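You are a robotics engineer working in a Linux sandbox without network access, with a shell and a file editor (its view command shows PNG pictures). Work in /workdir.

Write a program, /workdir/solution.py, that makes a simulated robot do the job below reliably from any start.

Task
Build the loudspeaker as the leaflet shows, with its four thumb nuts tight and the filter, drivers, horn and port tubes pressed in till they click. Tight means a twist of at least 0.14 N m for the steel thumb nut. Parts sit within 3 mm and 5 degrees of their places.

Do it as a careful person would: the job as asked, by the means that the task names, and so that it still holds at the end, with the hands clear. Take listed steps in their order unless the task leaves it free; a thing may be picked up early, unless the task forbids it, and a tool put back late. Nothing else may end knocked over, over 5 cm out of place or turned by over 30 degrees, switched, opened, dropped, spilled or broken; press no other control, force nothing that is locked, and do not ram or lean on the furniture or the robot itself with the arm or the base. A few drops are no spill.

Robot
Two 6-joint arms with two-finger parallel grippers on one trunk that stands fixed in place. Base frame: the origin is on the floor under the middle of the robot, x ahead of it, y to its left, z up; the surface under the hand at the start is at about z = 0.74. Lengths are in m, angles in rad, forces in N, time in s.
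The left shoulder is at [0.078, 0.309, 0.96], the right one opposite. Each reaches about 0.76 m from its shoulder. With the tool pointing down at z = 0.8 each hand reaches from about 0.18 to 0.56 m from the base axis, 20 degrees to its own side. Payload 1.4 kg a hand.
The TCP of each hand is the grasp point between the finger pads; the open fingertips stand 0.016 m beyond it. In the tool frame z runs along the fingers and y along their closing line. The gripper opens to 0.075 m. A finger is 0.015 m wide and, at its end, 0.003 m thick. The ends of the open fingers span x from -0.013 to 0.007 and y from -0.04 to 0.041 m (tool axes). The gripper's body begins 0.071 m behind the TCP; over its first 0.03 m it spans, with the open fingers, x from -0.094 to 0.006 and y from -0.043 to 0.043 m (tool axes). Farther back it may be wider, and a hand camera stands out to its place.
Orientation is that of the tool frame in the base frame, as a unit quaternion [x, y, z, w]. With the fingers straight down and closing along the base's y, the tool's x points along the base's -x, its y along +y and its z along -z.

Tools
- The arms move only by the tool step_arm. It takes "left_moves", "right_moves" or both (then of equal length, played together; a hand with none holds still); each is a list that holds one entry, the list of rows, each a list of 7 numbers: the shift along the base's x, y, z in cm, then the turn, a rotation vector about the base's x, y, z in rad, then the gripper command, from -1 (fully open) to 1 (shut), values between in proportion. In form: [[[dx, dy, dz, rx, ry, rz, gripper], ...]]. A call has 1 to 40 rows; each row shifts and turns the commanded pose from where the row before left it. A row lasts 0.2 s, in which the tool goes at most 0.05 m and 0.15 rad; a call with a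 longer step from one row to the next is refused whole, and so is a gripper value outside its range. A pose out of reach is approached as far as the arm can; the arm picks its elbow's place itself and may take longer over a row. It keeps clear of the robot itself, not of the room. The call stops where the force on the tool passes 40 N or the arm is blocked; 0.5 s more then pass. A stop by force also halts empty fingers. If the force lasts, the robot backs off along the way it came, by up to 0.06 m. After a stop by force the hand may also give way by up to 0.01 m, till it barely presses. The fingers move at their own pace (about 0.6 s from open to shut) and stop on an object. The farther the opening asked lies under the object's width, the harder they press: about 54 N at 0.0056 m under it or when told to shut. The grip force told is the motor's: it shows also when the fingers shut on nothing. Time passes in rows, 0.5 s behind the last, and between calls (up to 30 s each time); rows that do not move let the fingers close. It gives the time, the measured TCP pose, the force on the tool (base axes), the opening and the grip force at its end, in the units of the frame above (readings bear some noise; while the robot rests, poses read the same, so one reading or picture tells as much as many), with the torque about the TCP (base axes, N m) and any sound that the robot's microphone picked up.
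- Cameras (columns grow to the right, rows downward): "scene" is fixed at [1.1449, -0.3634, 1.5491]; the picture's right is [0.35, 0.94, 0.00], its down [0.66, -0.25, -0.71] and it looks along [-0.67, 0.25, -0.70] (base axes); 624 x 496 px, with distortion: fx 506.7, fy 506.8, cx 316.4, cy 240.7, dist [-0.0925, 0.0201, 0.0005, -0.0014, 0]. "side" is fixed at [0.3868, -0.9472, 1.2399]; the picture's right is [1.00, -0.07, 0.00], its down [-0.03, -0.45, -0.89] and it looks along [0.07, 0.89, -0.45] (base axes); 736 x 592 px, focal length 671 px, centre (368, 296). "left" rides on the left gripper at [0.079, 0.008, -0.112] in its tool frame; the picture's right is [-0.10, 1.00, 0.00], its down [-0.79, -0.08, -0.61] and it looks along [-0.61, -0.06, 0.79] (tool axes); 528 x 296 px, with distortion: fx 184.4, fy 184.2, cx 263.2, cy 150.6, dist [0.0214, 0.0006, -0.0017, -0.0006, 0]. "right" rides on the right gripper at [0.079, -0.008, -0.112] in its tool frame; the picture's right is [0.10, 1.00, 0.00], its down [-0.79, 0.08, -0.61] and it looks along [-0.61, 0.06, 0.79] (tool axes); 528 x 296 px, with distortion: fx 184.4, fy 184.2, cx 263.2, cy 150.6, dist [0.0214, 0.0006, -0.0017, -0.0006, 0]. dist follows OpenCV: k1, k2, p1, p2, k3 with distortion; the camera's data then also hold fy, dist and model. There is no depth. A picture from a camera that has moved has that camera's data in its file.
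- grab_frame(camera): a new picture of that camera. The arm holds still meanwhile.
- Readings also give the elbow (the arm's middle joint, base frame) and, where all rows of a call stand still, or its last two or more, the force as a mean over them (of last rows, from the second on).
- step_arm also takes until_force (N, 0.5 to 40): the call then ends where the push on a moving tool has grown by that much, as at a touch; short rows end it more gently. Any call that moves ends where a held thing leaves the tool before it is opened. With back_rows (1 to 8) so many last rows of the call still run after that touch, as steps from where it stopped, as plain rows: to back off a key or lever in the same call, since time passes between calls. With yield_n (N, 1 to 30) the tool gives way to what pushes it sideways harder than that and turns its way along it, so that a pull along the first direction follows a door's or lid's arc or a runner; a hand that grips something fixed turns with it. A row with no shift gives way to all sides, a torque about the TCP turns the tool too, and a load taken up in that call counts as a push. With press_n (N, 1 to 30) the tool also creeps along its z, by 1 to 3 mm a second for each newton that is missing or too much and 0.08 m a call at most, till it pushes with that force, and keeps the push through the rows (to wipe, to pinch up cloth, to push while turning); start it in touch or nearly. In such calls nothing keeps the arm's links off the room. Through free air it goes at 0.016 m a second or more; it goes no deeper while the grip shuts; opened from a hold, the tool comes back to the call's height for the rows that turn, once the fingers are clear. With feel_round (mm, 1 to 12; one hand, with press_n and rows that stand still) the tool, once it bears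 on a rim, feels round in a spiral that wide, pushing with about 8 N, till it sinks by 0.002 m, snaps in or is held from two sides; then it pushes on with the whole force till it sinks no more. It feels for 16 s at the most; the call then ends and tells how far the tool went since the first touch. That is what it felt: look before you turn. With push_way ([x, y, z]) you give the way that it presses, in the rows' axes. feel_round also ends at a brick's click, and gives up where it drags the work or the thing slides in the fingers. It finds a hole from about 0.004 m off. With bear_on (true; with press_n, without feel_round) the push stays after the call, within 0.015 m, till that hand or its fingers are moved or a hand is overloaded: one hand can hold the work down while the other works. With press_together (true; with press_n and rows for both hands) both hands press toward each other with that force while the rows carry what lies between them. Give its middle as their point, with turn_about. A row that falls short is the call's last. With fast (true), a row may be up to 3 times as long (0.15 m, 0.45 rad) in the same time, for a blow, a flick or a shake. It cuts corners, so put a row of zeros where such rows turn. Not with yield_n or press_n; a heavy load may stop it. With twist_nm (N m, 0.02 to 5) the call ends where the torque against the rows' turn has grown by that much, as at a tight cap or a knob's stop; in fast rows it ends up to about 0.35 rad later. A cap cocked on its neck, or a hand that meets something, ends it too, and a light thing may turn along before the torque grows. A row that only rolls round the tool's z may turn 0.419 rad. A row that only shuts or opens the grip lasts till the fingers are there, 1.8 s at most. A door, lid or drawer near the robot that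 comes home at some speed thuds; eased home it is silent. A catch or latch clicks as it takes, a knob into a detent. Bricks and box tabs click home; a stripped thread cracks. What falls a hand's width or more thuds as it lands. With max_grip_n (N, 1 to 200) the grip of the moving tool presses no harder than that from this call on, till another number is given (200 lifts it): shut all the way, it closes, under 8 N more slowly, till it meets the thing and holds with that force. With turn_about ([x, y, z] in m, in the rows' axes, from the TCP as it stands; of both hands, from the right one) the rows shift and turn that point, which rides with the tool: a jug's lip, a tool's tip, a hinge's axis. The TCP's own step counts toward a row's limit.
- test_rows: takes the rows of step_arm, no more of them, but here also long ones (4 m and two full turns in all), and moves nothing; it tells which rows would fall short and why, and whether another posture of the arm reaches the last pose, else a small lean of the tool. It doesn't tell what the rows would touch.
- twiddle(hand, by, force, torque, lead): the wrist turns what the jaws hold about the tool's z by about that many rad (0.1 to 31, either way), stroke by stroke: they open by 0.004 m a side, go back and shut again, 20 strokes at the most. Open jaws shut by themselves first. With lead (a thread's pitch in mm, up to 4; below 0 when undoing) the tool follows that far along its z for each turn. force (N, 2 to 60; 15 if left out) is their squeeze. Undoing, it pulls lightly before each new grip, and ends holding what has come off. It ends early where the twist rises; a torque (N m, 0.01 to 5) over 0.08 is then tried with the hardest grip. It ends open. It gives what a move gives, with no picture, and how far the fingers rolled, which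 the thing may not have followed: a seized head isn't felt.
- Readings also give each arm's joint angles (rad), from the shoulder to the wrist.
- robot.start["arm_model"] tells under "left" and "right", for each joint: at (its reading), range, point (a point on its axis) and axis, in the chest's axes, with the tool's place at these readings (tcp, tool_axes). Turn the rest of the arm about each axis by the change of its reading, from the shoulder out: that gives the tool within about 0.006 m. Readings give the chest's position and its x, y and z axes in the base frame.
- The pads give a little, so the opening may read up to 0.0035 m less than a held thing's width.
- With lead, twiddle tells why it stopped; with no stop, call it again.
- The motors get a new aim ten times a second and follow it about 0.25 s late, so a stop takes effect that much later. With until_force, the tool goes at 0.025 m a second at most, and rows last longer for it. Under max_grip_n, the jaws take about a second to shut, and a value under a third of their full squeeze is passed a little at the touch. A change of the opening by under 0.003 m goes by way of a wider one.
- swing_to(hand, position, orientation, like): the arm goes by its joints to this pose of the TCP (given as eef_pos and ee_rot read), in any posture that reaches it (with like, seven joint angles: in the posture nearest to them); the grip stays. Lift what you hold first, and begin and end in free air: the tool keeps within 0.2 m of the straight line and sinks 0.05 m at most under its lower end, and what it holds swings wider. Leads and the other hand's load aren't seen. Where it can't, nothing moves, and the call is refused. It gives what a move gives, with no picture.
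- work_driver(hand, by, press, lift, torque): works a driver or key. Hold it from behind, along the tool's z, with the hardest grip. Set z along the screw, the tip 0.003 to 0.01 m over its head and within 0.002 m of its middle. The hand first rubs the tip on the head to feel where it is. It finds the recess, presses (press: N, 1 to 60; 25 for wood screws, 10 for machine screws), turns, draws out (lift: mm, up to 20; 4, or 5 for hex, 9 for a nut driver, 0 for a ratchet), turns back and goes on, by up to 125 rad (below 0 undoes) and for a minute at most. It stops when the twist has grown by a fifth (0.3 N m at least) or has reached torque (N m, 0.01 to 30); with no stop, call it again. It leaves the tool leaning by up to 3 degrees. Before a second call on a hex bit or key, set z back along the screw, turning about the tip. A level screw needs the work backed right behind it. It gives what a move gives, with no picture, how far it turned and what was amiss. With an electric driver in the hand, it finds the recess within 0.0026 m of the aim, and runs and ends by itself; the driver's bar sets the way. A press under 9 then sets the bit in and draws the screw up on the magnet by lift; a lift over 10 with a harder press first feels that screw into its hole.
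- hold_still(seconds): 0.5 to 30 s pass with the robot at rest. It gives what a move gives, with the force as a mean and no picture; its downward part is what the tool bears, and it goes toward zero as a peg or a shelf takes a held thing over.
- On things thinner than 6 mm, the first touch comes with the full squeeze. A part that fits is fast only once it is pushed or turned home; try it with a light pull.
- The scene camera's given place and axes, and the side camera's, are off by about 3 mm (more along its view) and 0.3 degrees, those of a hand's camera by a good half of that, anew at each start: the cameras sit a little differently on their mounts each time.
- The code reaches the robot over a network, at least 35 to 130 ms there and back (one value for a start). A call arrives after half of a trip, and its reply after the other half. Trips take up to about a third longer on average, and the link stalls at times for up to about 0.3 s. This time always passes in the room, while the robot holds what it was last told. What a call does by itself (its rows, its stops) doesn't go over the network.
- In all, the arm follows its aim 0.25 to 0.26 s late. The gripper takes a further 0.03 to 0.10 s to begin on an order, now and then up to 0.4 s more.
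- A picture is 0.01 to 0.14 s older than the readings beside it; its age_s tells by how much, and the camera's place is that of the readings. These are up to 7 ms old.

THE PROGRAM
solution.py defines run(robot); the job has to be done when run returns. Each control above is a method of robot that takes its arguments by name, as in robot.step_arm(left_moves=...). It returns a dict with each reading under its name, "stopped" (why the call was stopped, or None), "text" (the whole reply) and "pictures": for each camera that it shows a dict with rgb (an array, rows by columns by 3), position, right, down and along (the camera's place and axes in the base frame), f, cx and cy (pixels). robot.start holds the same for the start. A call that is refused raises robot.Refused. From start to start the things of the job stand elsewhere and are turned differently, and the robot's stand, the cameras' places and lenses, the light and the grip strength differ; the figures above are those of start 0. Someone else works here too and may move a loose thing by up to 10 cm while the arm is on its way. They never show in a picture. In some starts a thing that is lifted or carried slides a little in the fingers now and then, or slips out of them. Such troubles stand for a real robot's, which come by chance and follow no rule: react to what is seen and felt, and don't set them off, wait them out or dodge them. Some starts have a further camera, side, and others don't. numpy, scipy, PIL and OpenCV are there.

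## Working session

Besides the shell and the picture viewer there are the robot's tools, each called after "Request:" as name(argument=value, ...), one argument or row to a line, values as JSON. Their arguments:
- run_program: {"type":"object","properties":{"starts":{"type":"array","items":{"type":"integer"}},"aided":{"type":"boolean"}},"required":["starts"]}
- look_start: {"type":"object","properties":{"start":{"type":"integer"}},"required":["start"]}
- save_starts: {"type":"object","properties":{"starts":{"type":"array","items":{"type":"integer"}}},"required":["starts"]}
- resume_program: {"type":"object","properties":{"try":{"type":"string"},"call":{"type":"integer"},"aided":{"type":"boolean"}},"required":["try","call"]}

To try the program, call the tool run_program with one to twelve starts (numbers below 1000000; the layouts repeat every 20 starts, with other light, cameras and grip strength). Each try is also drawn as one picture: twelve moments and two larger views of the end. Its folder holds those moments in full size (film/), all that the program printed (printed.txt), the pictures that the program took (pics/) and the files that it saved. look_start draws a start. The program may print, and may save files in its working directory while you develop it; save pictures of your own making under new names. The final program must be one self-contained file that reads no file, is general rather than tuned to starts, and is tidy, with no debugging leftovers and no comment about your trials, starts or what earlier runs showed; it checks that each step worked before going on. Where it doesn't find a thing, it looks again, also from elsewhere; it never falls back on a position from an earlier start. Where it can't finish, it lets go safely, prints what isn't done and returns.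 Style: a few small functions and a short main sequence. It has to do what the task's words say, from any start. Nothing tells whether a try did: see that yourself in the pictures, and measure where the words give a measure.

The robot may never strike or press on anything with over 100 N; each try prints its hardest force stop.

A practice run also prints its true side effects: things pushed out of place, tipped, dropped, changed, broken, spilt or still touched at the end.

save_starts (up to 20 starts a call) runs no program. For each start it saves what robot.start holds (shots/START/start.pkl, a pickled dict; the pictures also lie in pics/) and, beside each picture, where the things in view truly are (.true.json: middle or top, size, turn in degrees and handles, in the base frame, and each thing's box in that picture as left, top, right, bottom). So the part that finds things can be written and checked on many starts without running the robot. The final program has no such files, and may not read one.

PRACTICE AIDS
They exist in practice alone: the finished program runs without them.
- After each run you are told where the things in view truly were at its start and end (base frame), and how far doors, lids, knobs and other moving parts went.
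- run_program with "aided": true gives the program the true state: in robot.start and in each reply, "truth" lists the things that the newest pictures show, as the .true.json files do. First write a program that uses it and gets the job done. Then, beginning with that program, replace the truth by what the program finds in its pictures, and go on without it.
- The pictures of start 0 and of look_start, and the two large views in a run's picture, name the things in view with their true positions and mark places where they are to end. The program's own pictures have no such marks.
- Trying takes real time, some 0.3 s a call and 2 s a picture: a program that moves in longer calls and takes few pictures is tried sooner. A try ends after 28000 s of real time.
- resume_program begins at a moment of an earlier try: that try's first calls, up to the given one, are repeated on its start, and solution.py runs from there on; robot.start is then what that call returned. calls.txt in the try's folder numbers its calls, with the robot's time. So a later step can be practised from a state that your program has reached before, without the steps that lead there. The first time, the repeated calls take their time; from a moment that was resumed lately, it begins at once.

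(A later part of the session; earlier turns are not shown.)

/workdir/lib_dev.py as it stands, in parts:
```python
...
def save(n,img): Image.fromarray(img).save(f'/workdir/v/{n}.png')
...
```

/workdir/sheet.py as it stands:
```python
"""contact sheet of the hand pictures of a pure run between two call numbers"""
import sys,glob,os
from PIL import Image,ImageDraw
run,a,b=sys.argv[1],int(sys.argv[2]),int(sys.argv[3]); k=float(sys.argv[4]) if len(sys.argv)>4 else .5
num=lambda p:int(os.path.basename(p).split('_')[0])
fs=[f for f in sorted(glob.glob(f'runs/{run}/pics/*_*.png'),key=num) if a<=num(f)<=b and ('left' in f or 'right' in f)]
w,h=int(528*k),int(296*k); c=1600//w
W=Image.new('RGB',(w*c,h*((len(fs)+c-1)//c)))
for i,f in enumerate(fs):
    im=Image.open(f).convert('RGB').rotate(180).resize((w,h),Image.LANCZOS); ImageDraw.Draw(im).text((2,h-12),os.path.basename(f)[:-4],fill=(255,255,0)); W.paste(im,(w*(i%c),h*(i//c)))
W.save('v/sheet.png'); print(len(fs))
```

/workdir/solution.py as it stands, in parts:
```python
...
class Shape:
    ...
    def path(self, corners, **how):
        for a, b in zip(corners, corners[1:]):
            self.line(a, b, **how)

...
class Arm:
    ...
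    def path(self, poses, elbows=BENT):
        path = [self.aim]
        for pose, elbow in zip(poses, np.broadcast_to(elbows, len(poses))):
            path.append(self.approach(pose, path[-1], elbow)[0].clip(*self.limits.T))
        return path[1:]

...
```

```bash
cd /workdir; sed -n 1505,1760p solution.py; cat > lastpics.py <<'E'
import sys,glob,os
from PIL import Image,ImageDraw
runs=sys.argv[1:]
W=Image.new('RGB',(1600,400*((len(runs)+3)//4)))
for i,r in enumerate(runs):
    f=sorted(glob.glob(f'runs/{r}/film/11_*.png'))[0]
    im=Image.open(f).convert('RGB'); w,h=im.size
    c=im.crop((int(w*.44),int(h*.28),int(w*.72),int(h*.28)+int(w*.28))).resize((400,400),Image.LANCZOS)
    ImageDraw.Draw(c).text((3,3),r,fill=(255,255,0)); W.paste(c,(400*(i%4),400*(i//4)))
W.save('v/last.png'); print(im.size)
E
python3 lastpics.py 037_start{130..133} 038_start{134..141}
```

```text
    arm.held = part
    arm.hold = arm.grasped = inverse(arm.pose) @ sunk
    arm.check_grip()


def snap_in(bench, arm, seat):
    """Presses the held part in till it clicks. Each new try is set on a little to one side."""
    part, drift = arm.held, np.zeros(2)
    for count in range(9 if feed(arm, seat, 0.0055) else 0):
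        aside = 0.0007 * scatter(count)
        spot = seat @ flat(*aside - drift, 0)
        if count % 3 == 1 and part.name != 'filter':
            grip_anew(arm, seat)
        if count:
            circle(arm, spot, 0, (0.009, 0.009), (-1, -1), 3)
            part.fast = offset(arm, seat)[2] < 0.0015
            if part.fast:
                break
            arm.move(raised(spot, 0.007) @ inverse(arm.hold), free=False)
        for forces in ((1, 4), (4, 8), (8, 12)):
            if not arm.clicked:
                circle(arm, spot, 0.0007, (0, 0), forces, 4)
        part.fast = arm.clicked
        circle(arm, spot, 0, (0, 0), (2, 0), 2)
        if part.fast:
            break
        drift += 0.4 * (offset(arm, seat)[:2] - aside).clip(-0.003, 0.003)
    return part.fast


def centred(arm, stud):
    """The stud's place, corrected by the fingers that are closed on its nut."""
    across = arm.pose[:3, 1] * (1, 1, 0)
    return frame(across * 0.7 * (across @ (apply(arm.pose, TIP) - stud[:3, 3]))) @ stud if arm.holds else stud


def onto_stud(arm, stud, angles):
    """Turns the held nut through a stroke as it circles on the stud, till a light pull shows that the thread holds it."""
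    phases = np.linspace(0, 1.4, len(angles)).clip(0, 1) * np.pi
    loop = 0.0035 * np.sin(phases)[:, None] * np.c_[np.cos(3 * phases), np.sin(3 * phases)]
    for count in range(6):
        spots = [stud @ flat(*point + 0.0014 * scatter(count), 0, angle) for point, angle in zip(loop, angles)]
        arm.grip(0, 8)   # a nut that is held hard jolts the cabinet as it drops on, and the loose pads with it
        circle(arm, spots[0], 0.0005, (0.009, THREAD), (0.5, 0.5), 4)
        arm.push([raised(spot, THREAD) @ inverse(arm.hold) for spot in spots], 1, arm.hold[:3, 3])
        arm.grip(0)
        circle(arm, spots[-1], 0, (0.012, 0.016), (-1, -1), 3)
        if size(offset(arm, stud) - (0, 0, THREAD)) < 0.0065:
            circle(arm, spots[-1], 0, (THREAD, THREAD), (0, 0), 3)
            arm.held.turns += (angles[0] - angles[-1]) / (2 * np.pi)
            return True
        arm.follow([raised(spot, 0.016) @ inverse(arm.hold) for spot in spots[::-1]], free=False)
    return False


def nearest(arm, poses):
    """Which of these poses the hand's turn is nearest to."""
    return np.argmin([size(twist_to(arm.pose, pose)[3:]) for pose in poses])


def turn_nut(arm, poses, piece):
    """Turns the held nut through a stroke, in pieces; tells whether it came to stand against the hand."""
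    for start in range(1, len(poses), piece):
        part = poses[start:start + piece]
        if arm.push(part + part[-1:], 1 if arm.held.turns < 1.5 else 0, TIP):
            return False
        if arm.holds and arm.moment[2] > TIGHT:
            return True
    return False


def screw_down(bench, arm, seat):
    """Turns the held nut down its stud, stroke by stroke, till it twice in a row stands against a tight nut's twist."""
    nut, kind, stud = arm.held, KINDS['nut'], seat.copy()
    stud[:3, :3] = bench.cabinet.pose[:3, :3]
    lean, (first, *_, last) = plan_strokes(bench, arm, nut, stud)
    angles, grip = np.linspace(first, last, int((first - last) / 0.13) + 2), grip_on(kind, 0, lean, kind.shifts[0])

    def stroke():
        return [stud @ flat(0, 0, max(THREAD - 4 * nut.turns * PITCH, 0.001), angle) @ grip for angle in angles]

    if nut.turns < 1 and not onto_stud(arm, stud, angles):
        return False
    firm = False
    for _ in range(int(20 * np.pi / (first - last))):
        stud, arm.held = centred(arm, stud), None
        arm.grip(0.037)
        arm.follow(stroke()[nearest(arm, stroke())::-1])
        arm.settle(stroke()[0], 0.0025, 1)
        arm.grip(0)
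        arm.held, arm.hold = nut, inverse(arm.pose) @ stud @ flat(0, 0, max(THREAD - nut.turns * PITCH, 0), first)
        arm.check_grip()
        stud = centred(arm, stud)
        far_to_go = nut.turns + (first - last) / (2 * np.pi) < THREAD / PITCH + 0.2
        resists = turn_nut(arm, stroke(), 2 if firm else len(angles) if far_to_go else 4)
        nut.turns += (first - angles[nearest(arm, stroke())]) / (2 * np.pi)
        nut.fast, firm = firm and resists, resists and nut.turns > 3.5
        if nut.fast:
            return True
    raise Trouble('the nut does not get tight')


SEATING = {'filter': snap_in, 'brace': slide_in, 'pad': lay_in, 'baffle': lay_on, 'nut': screw_down,
           'driver': snap_in, 'horn': snap_in, 'port': snap_in}


def set_in(bench, plan, seat):
    """Sets the held part into its seat in the cabinet and lets go."""
    arm, cabinet, part, spin = plan.arm, bench.cabinet, plan.arm.held, plan.spin
    kind = KINDS[part.name]
    if part.name == 'nut':
        spin = flat(0, 0, 0, plan_strokes(bench, arm, part, cabinet.pose @ seat)[1][0])
    for _ in range(3):
        if not on_stud(bench, part, seat):
            line_up(bench, arm, lambda: cabinet.pose @ seat @ spin, (kind.hover * MM - spin[2, 3], (kind.entry + 4) * MM), cabinet)
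        if SEATING[part.name](bench, arm, cabinet.pose @ seat @ spin):
            break
    else:
        arm.lift(kind.hover * MM)
        raise Trouble(f'the {part.name} does not go in')
    let_go(bench, arm)
    inspect(bench, arm, part, seat)


def inspect(bench, arm, part, seat):
    """Looks how the part sits in its seat."""
    if part.name == 'brace':   # its height shows only from the side
        arm.move(frame((0, 0.06 * arm.outward, 0.02)) @ arm.pose)
    if part.name == 'pad':     # both its ends show only from above
        arm, above = vantages(bench, part.pose, 0.875)[0]
        bench.use(arm)
        arm.travel(above)
    bench.belief.loosen(bench.cabinet, spread(1, 0.1, 0.02, 0.3))
    part.pose = flat(*part.pose[:2, 3], (bench.cabinet.pose @ seat)[2, 3], yaw_of(part.pose))
    bench.put(part, spread(3, 0.3, 0.1, 3) if part.name == 'pad' else spread(1, 3, 1, 1))
    bench.look(arm) if part.fast else bench.sight(arm, part)


def shove(bench, pad, seat, way):
    """Pushes a pad that lies a little off its seat home with the shut fingers."""
    arm = bench.nearest_arm(bench.cabinet.pose @ seat)
    bench.use(arm)
    arm.opening = 0
    arm.travel(shove_path(pad, bench.cabinet.pose @ seat, *way)[0])
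    for stage, step in enumerate((0.008, 0.004, 0.002), 1):
        bench.look(arm)
        path = shove_path(pad, bench.cabinet.pose @ seat, *way)
        arm.move(path[stage], step)
        arm.settle(path[stage], (0.001, 0.003, 0.003) if way[0] == 0 else (0.003, 0.001, 0.003))
    for pose in path[2::-1]:
        arm.move(pose, 0.008)
    pad.pose = frame(0.7 * (path[3] - path[2])[:3, 3]) @ pad.pose
    inspect(bench, arm, pad, seat)


def on_stud(bench, part, seat):
    return part.name == 'nut' and size((bench.cabinet.pose @ seat - part.pose)[:2, 3]) < 0.004


def move_part(bench, part, seat):
    """Takes the part to its seat, or to a place from where it can be taken there."""
    goal = bench.cabinet.pose @ seat
    way = in_chamber(part.name, part.pose, goal) and plan_shove(bench, part, goal)
    if way:
        return shove(bench, part, seat, way)
    plan, spot = plan_route(bench, part, goal)
    grasp(bench, part, plan)
    if part.name == 'brace':
        draw_out(plan.arm)
        square_up(bench, plan.arm)
    elif not on_stud(bench, part, seat):
        part.turns = 0
        plan.arm.lift(0.025, 0.005)
    set_in(bench, plan, seat) if spot is None else set_down(bench, plan.arm, spot @ plan.spin)


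def free_hands(bench, seat):
    """Leaves a held part in its seat if it has got there, or else puts it back, and lifts the open hands."""
    for arm in bench.arms:
        if arm.held:
            arm.held.fast |= arm.clicked
            away = offset(arm, bench.cabinet.pose @ seat)
            if arm.holds and (size(away[:2]) > 0.01 or away[2] > KINDS[arm.held.name].entry * MM):
                set_down(bench, arm, arm.held.pose)
            else:
                let_go(bench, arm)
        if arm.pose[2, 3] < CLEAR:
            arm.lift(CLEAR - arm.pose[2, 3])


def sits(bench, part, seat, attempt):
    """Whether the part is in its place: fast, or, if it only lies there, seen to be near enough."""
    if SEATING[part.name] in (snap_in, screw_down):
        return part.fast
    error, folds = inverse(bench.cabinet.pose @ seat) @ part.pose, KINDS[part.name].folds
    limit = 1.8 + 0.17 * attempt if part.name == 'pad' else 3
    return size(error[:3, 3]) < limit * MM and np.cos(folds * yaw_of(error)) > np.cos(folds * 4 * DEG)


def fit_part(bench, name, seat):
    """Fits the handiest part of this kind; after a mishap it finds the part again and begins anew."""
    goal = bench.cabinet.pose @ seat
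    part = min(bench.named(name), key=lambda thing: size(thing.pose[:2, 3] - (0.3, goal[1, 3])), default=Thing(name, goal))
    for attempt in range(8):
        for thing in (bench.cabinet, part):
            if thing not in bench.things:
                find_again(bench, thing, seat)
        try:
            if not sits(bench, part, seat, attempt):
                move_part(bench, part, seat)
        except Trouble as trouble:
            print(f'Trying again: {trouble}.')
            free_hands(bench, seat)
            bench.forget(part)
        if part.fast or part in bench.things and sits(bench, part, seat, attempt):
            bench.forget(part)
            bench.cabinet.shape.fitted.append((part.shape, inverse(bench.cabinet.pose) @ part.pose if name == 'pad' else seat))
            return
    raise Trouble(f'the {name} does not get into its place')


# ---------------------------------------------------------------- the job

# The leaflet's steps: each part with its seat in the cabinet's frame.
LEAFLET = [('filter', flat(0, 0, 0.012)),
           *[('brace', flat(0, y, 0.012, np.pi / 2)) for y in (0.032, -0.032)],
           *[('pad', flat(0, y, 0.012)) for y in (0.106, -0.106)],
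           ('baffle', flat(0, 0, 0.078)),
           *[('nut', flat(x, y, 0.087)) for x, y in ((-0.046, -0.181), (0.046, 0.181), (-0.046, 0.181), (0.046, -0.181))],
           *[('driver', flat(0.016, y, 0.051)) for y in (-0.125, -0.063, 0.063, 0.125)],
           ('horn', flat(0.016, 0, 0.051)),
           *[('port', flat(-0.036, y, 0.051)) for y in (-0.094, 0.094)]]


def withdraw(bench):
    """Takes both hands clear of the work."""
    for arm in bench.arms:
        try:
            if arm.held:
                let_go(bench, arm)
            bench.park(arm)
        except (Trouble, bench.robot.Refused) as trouble:
            print(f'The {arm.side} hand is not parked: {trouble}.')


def run(robot):
    bench, steps = Bench(robot), list(LEAFLET)
    try:
        survey(bench)
        while steps:
            fit_part(bench, *steps[0])
            steps.pop(0)
        print('The loudspeaker is built.')
    except (Trouble, robot.Refused) as trouble:
        print(f"Stopped: {trouble}. Not fitted: {', '.join(name for name, _ in steps)}.")
    withdraw(bench)
(640, 400)
```

View /workdir/v/last.png

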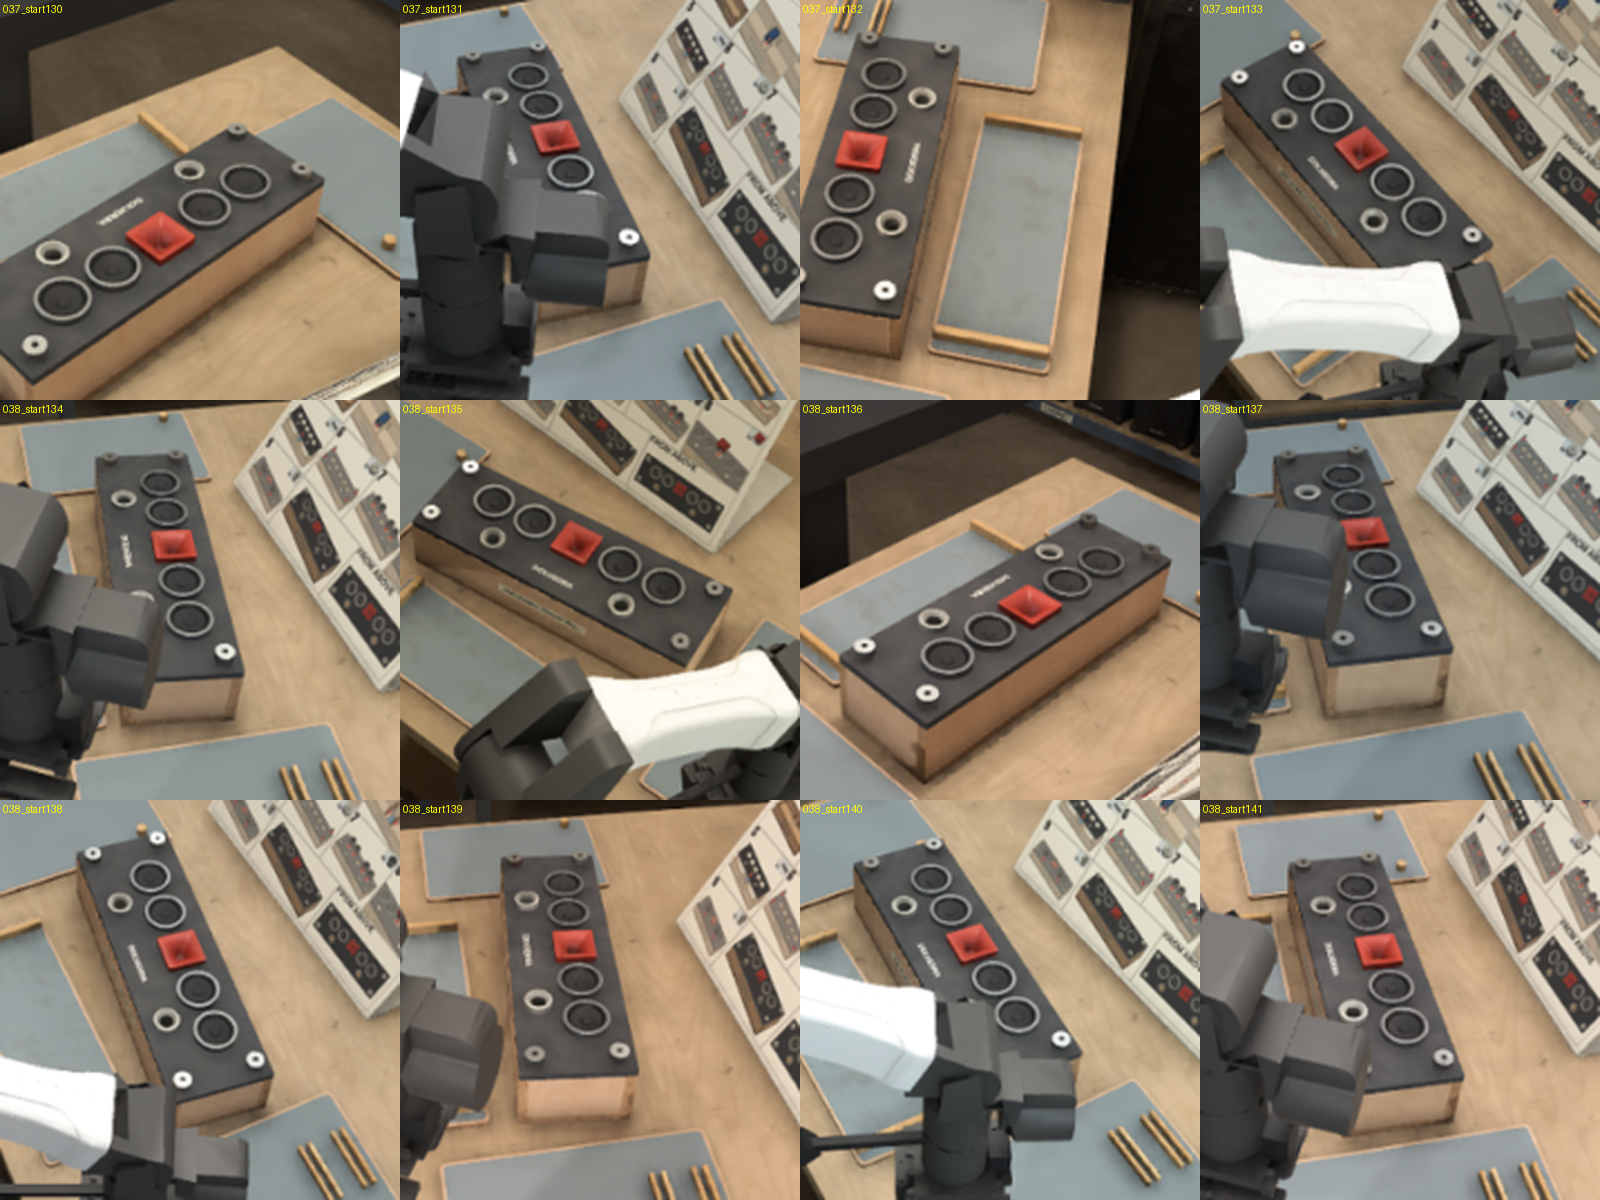

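```bash
cd /workdir; cat > lasthand.py <<'E'
import sys,glob,os
from PIL import Image,ImageDraw
runs=sys.argv[1:]
num=lambda p:int(os.path.basename(p).split('_')[0])
W=Image.new('RGB',(528*3,296*((len(runs)+2)//3)))
for i,r in enumerate(runs):
    f=sorted(glob.glob(f'runs/{r}/pics/*_*.png'),key=num)[-1]
    c=Image.open(f).convert('RGB').rotate(180)
    ImageDraw.Draw(c).text((3,3),r+' '+os.path.basename(f),fill=(255,255,0)); W.paste(c,(528*(i%3),296*(i//3)))
W.save('v/last.png')
E
python3 lasthand.py 037_start{126..133} 038_start{134,137,140,141}; for s in 126 131; do cat runs/037_start$s/printed.txt; wc -l runs/037_start$s/calls.txt; done; sed -n 1330,1362p solution.py; grep -n "not in the fingers" -B12 solution.py
```

```text
Trying again: the driver is not in the fingers.
The loudspeaker is built.
925 runs/037_start126/calls.txt
Trying again: the driver is not in the fingers.
The loudspeaker is built.
915 runs/037_start131/calls.txt
def offset(arm, seat):
    """Where the foot of the held part is in the frame of its seat."""
    return (inverse(seat) @ arm.pose @ arm.hold)[:3, 3]


def scatter(count):
    """Points that spread evenly round the origin, the nearest first."""
    return count ** 0.5 * np.array([np.cos(2.4 * count), np.sin(2.4 * count)])


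def grasp(bench, part, plan):
    """Comes down over the part by sight and closes the fingers on it."""
    arm = plan.arm
    bench.use(arm)
    part.pose = part.pose @ plan.facing
    arm.opening = opening_at(bench, part.pose @ plan.take, part, plan.spare)
    arm.travel(raised(part.pose @ plan.take, 0.035))
    bench.belief.loosen(part, STANDING)
    bench.sight(arm, part)
    arm.settle(raised(part.pose @ plan.take, 0.035), plan.spare * MM, 1)
    arm.move(part.pose @ plan.take)
    bench.sight(arm, part)
    arm.settle(part.pose @ plan.take, tries=5)
    if (arm.pose - part.pose @ plan.take)[2, 3] > 0.005:
        raise Trouble(f'the fingers do not get down beside the {part.name}')
    slip = twist_to(inverse(plan.take), inverse(arm.pose) @ part.pose) * (1, 0, 1, 0, 1, 0)
    arm.grip(0)
    arm.held, arm.clicked = part, False
    arm.hold = arm.grasped = nudged(inverse(plan.grip), slip)
    bench.forget(part)
    arm.check_grip()


813-        self.opening = opening
814-        for _ in range(3):
815-            if not self.play([self.aim], free=False, max_grip_n=squeeze) and self.width > opening - 0.003:
816-                return
817-
818-    @property
819-    def holds(self):
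820-        """Whether the opening fits the part that the hand has taken. A brace that is still askew seems thicker."""
821-        return bool(self.held) and -4.5 < self.width / MM - KINDS[self.held.name].width < (7 if self.held.name == 'brace' else 3)
822-
823-    def check_grip(self):
824-        if self.held and not self.holds:
825:            raise Trouble(f'the {self.held.name} is not in the fingers')
```

View /workdir/v/last.png

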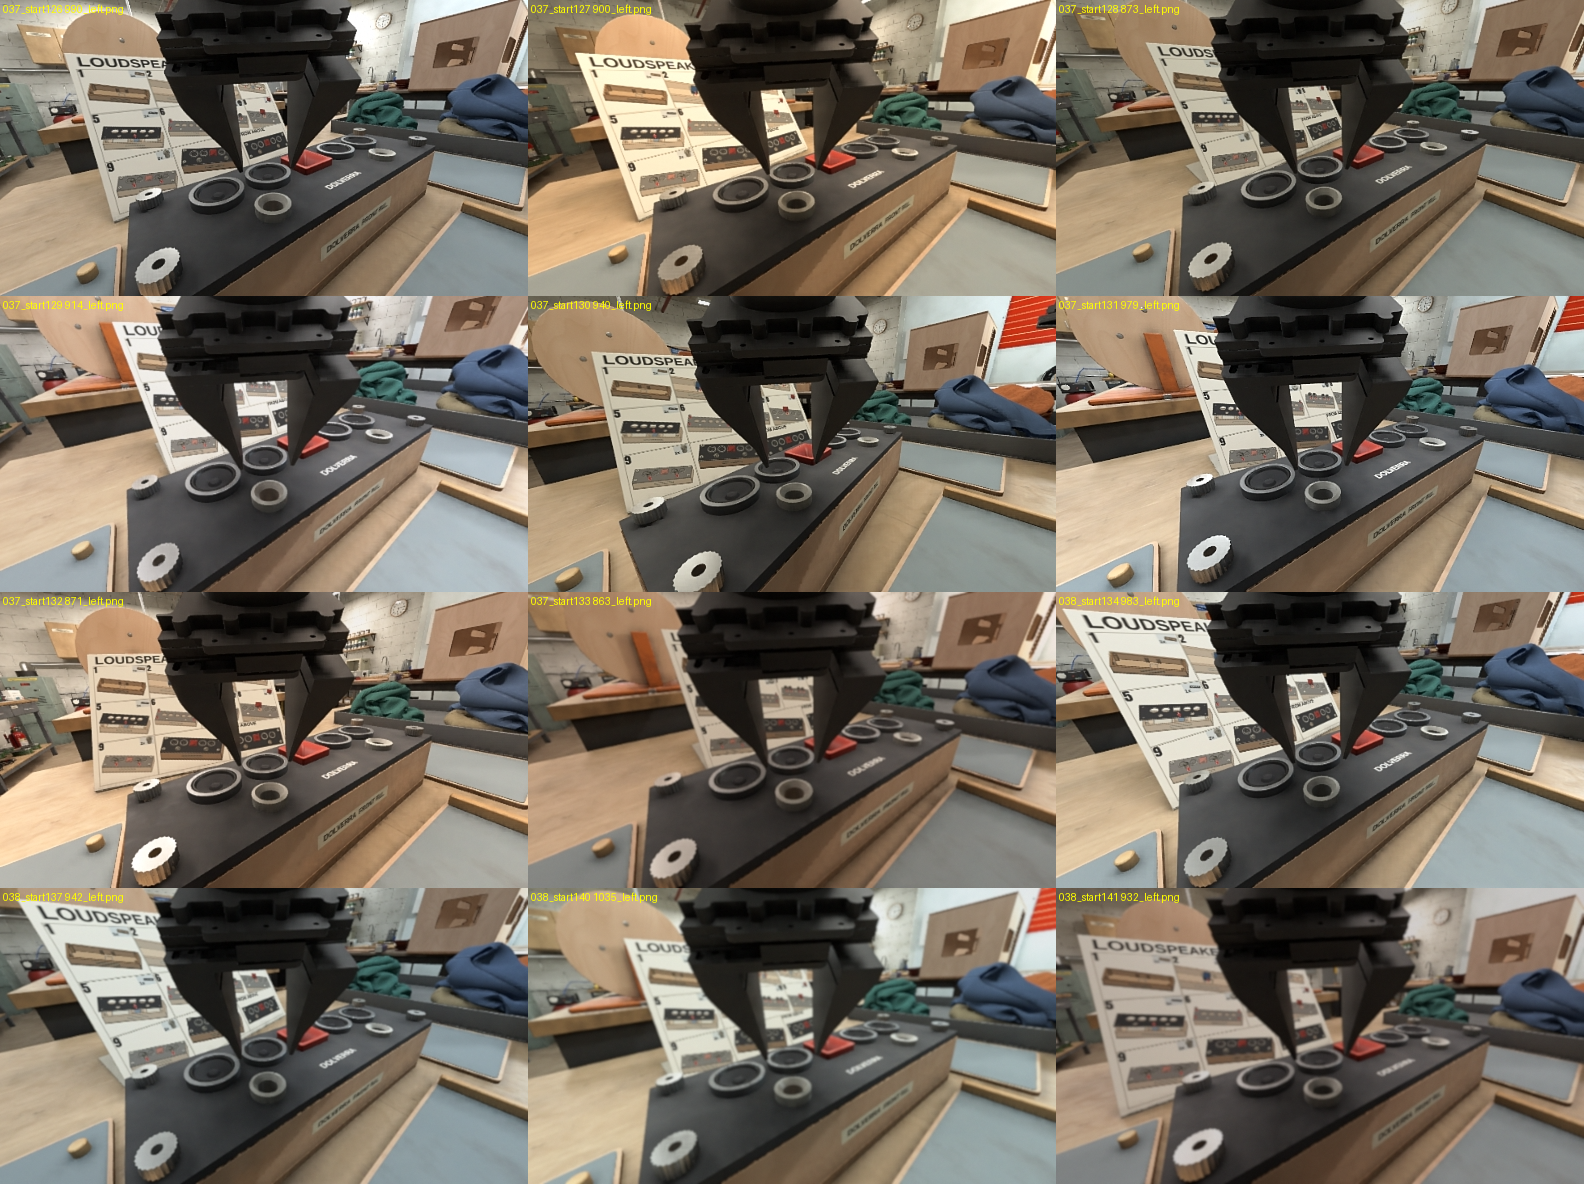

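```bash
cd /workdir; echo "127; cab 541 -74 787 -90" > end127.txt; python3 padpics.py end127.txt 037 127; python3 sheet.py 037_start126 690 900 .4; cp v/sheet.png v/sheet126.png; python3 sheet.py 037_start131 690 900 .4; cp v/sheet.png v/sheet131.png
```

```text
start 127
  216_left.png 0.73/570 cam [-77. 243. 232.] L [1.1 0.3 0.5] 0.81/159
  238_right.png 0.72/627 cam [-112. -217.  228.] L [1.0 0.6 0.1] 0.87/23 R [-0.2 0.2 0.2] 0.82/159
32
37
```

View /workdir/v/sheet126.png

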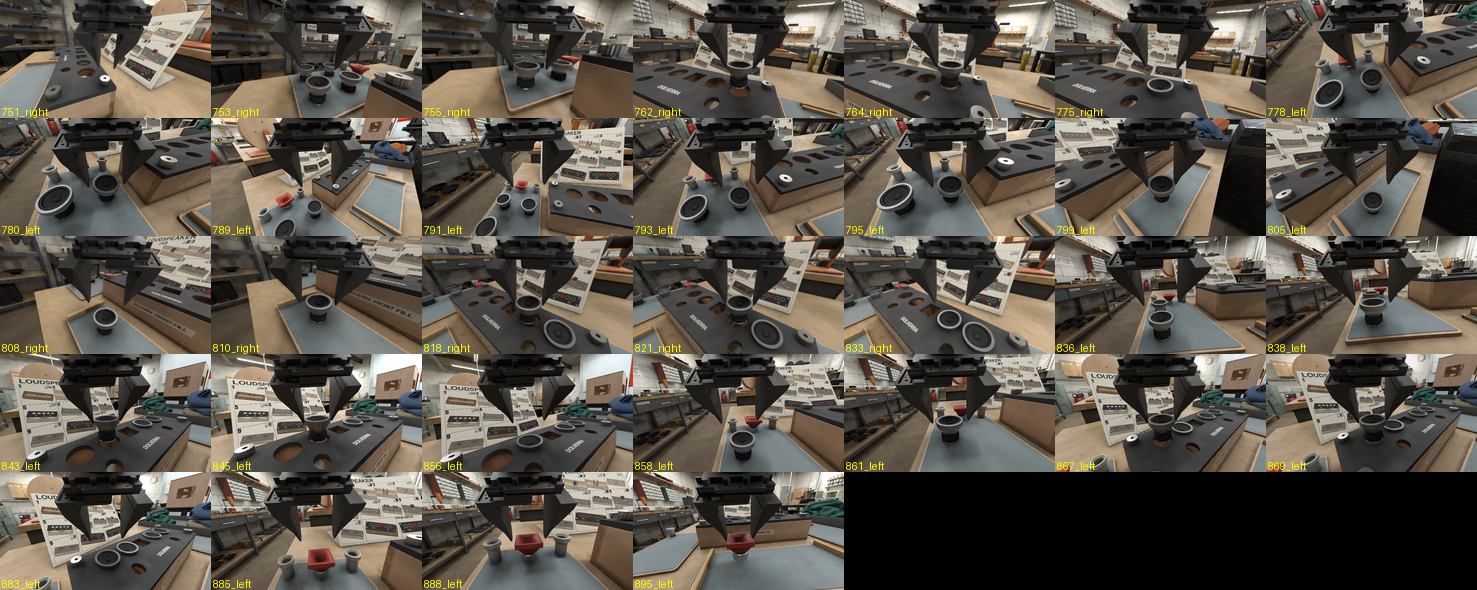

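View /workdir/v/sheet131.png

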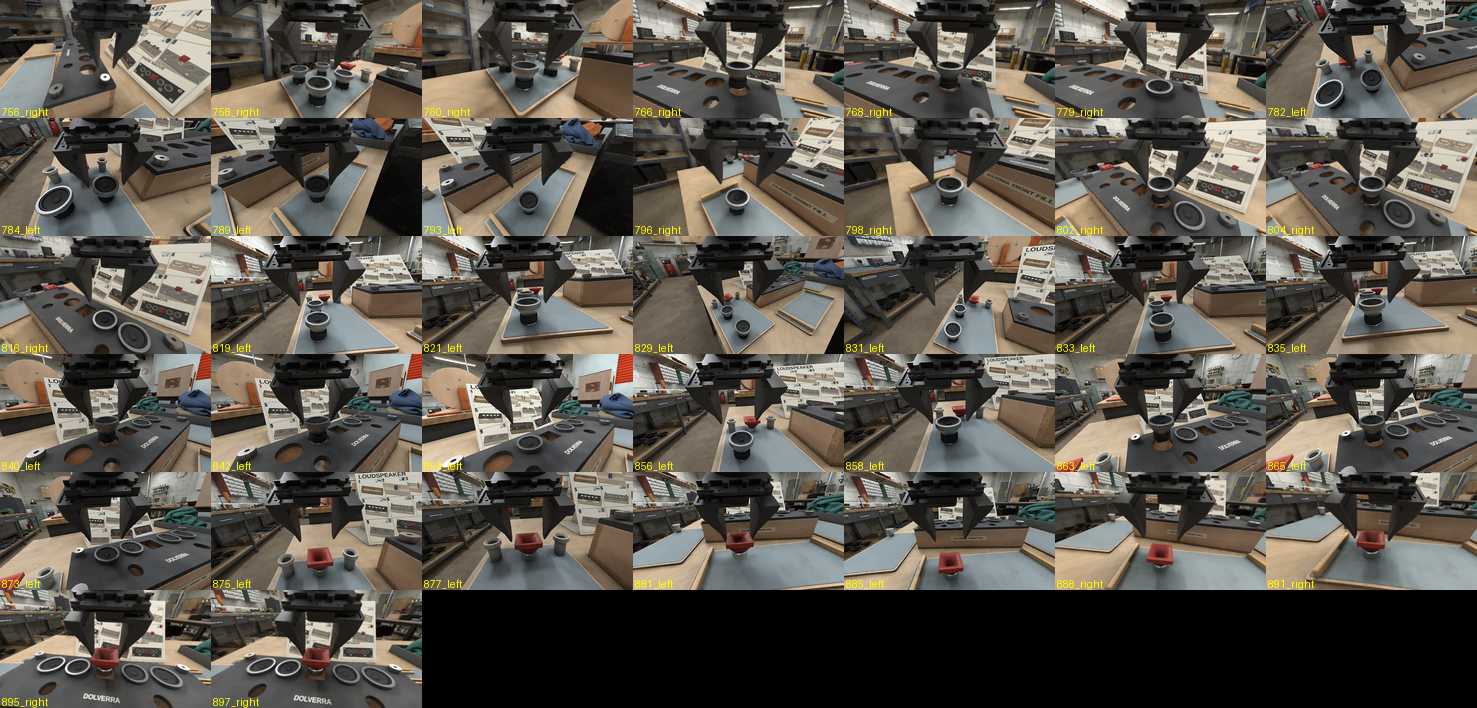

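```bash
cd /workdir; cmp solution.py runs/038_start141/solution.py && echo "same file as tried"; grep -n "^import\|^from" solution.py; grep -nE "open\(|pickle|truth|imwrite|\.save\(|np\.load" solution.py; grep -n "TIGHT" solution.py; sed -n 725,745p runs/037_start126/calls.txt; cat runs/03[78]_start*/printed.txt | sort | uniq -c
```

```text
same file as tried
6:from collections import namedtuple
7:from copy import copy
8:from dataclasses import dataclass
9:from functools import cached_property
10:from itertools import islice, product
12:import cv2
13:import numpy as np
14:from scipy.linalg import block_diag
15:from scipy.spatial.transform import Rotation
1327:TIGHT = 0.2                     # N m, with a margin over what the nuts need
1571:        if arm.holds and arm.moment[2] > TIGHT:
725 1548.7 s step_arm
726 1548.8 s grab_frame
727 1551.8 s step_arm
728 1551.9 s grab_frame
729 1556.7 s step_arm
730 1556.8 s grab_frame
731 1558.7 s step_arm
732 1558.8 s grab_frame
733 1560.6 s step_arm
734 1562.4 s step_arm
735 1567.3 s step_arm
736 1567.4 s grab_frame
737 1568.5 s step_arm
738 1569.6 s step_arm
739 1571.4 s step_arm
740 1572.8 s step_arm
741 1574.7 s step_arm
742 1574.8 s grab_frame
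743 1579.8 s step_arm
744 1584.8 s step_arm
745 1585.0 s grab_frame
     16 The loudspeaker is built.
      2 Trying again: the driver is not in the fingers.
      1 Trying again: the filter is not where it was.
      1 Trying again: the horn is not where it was.
```

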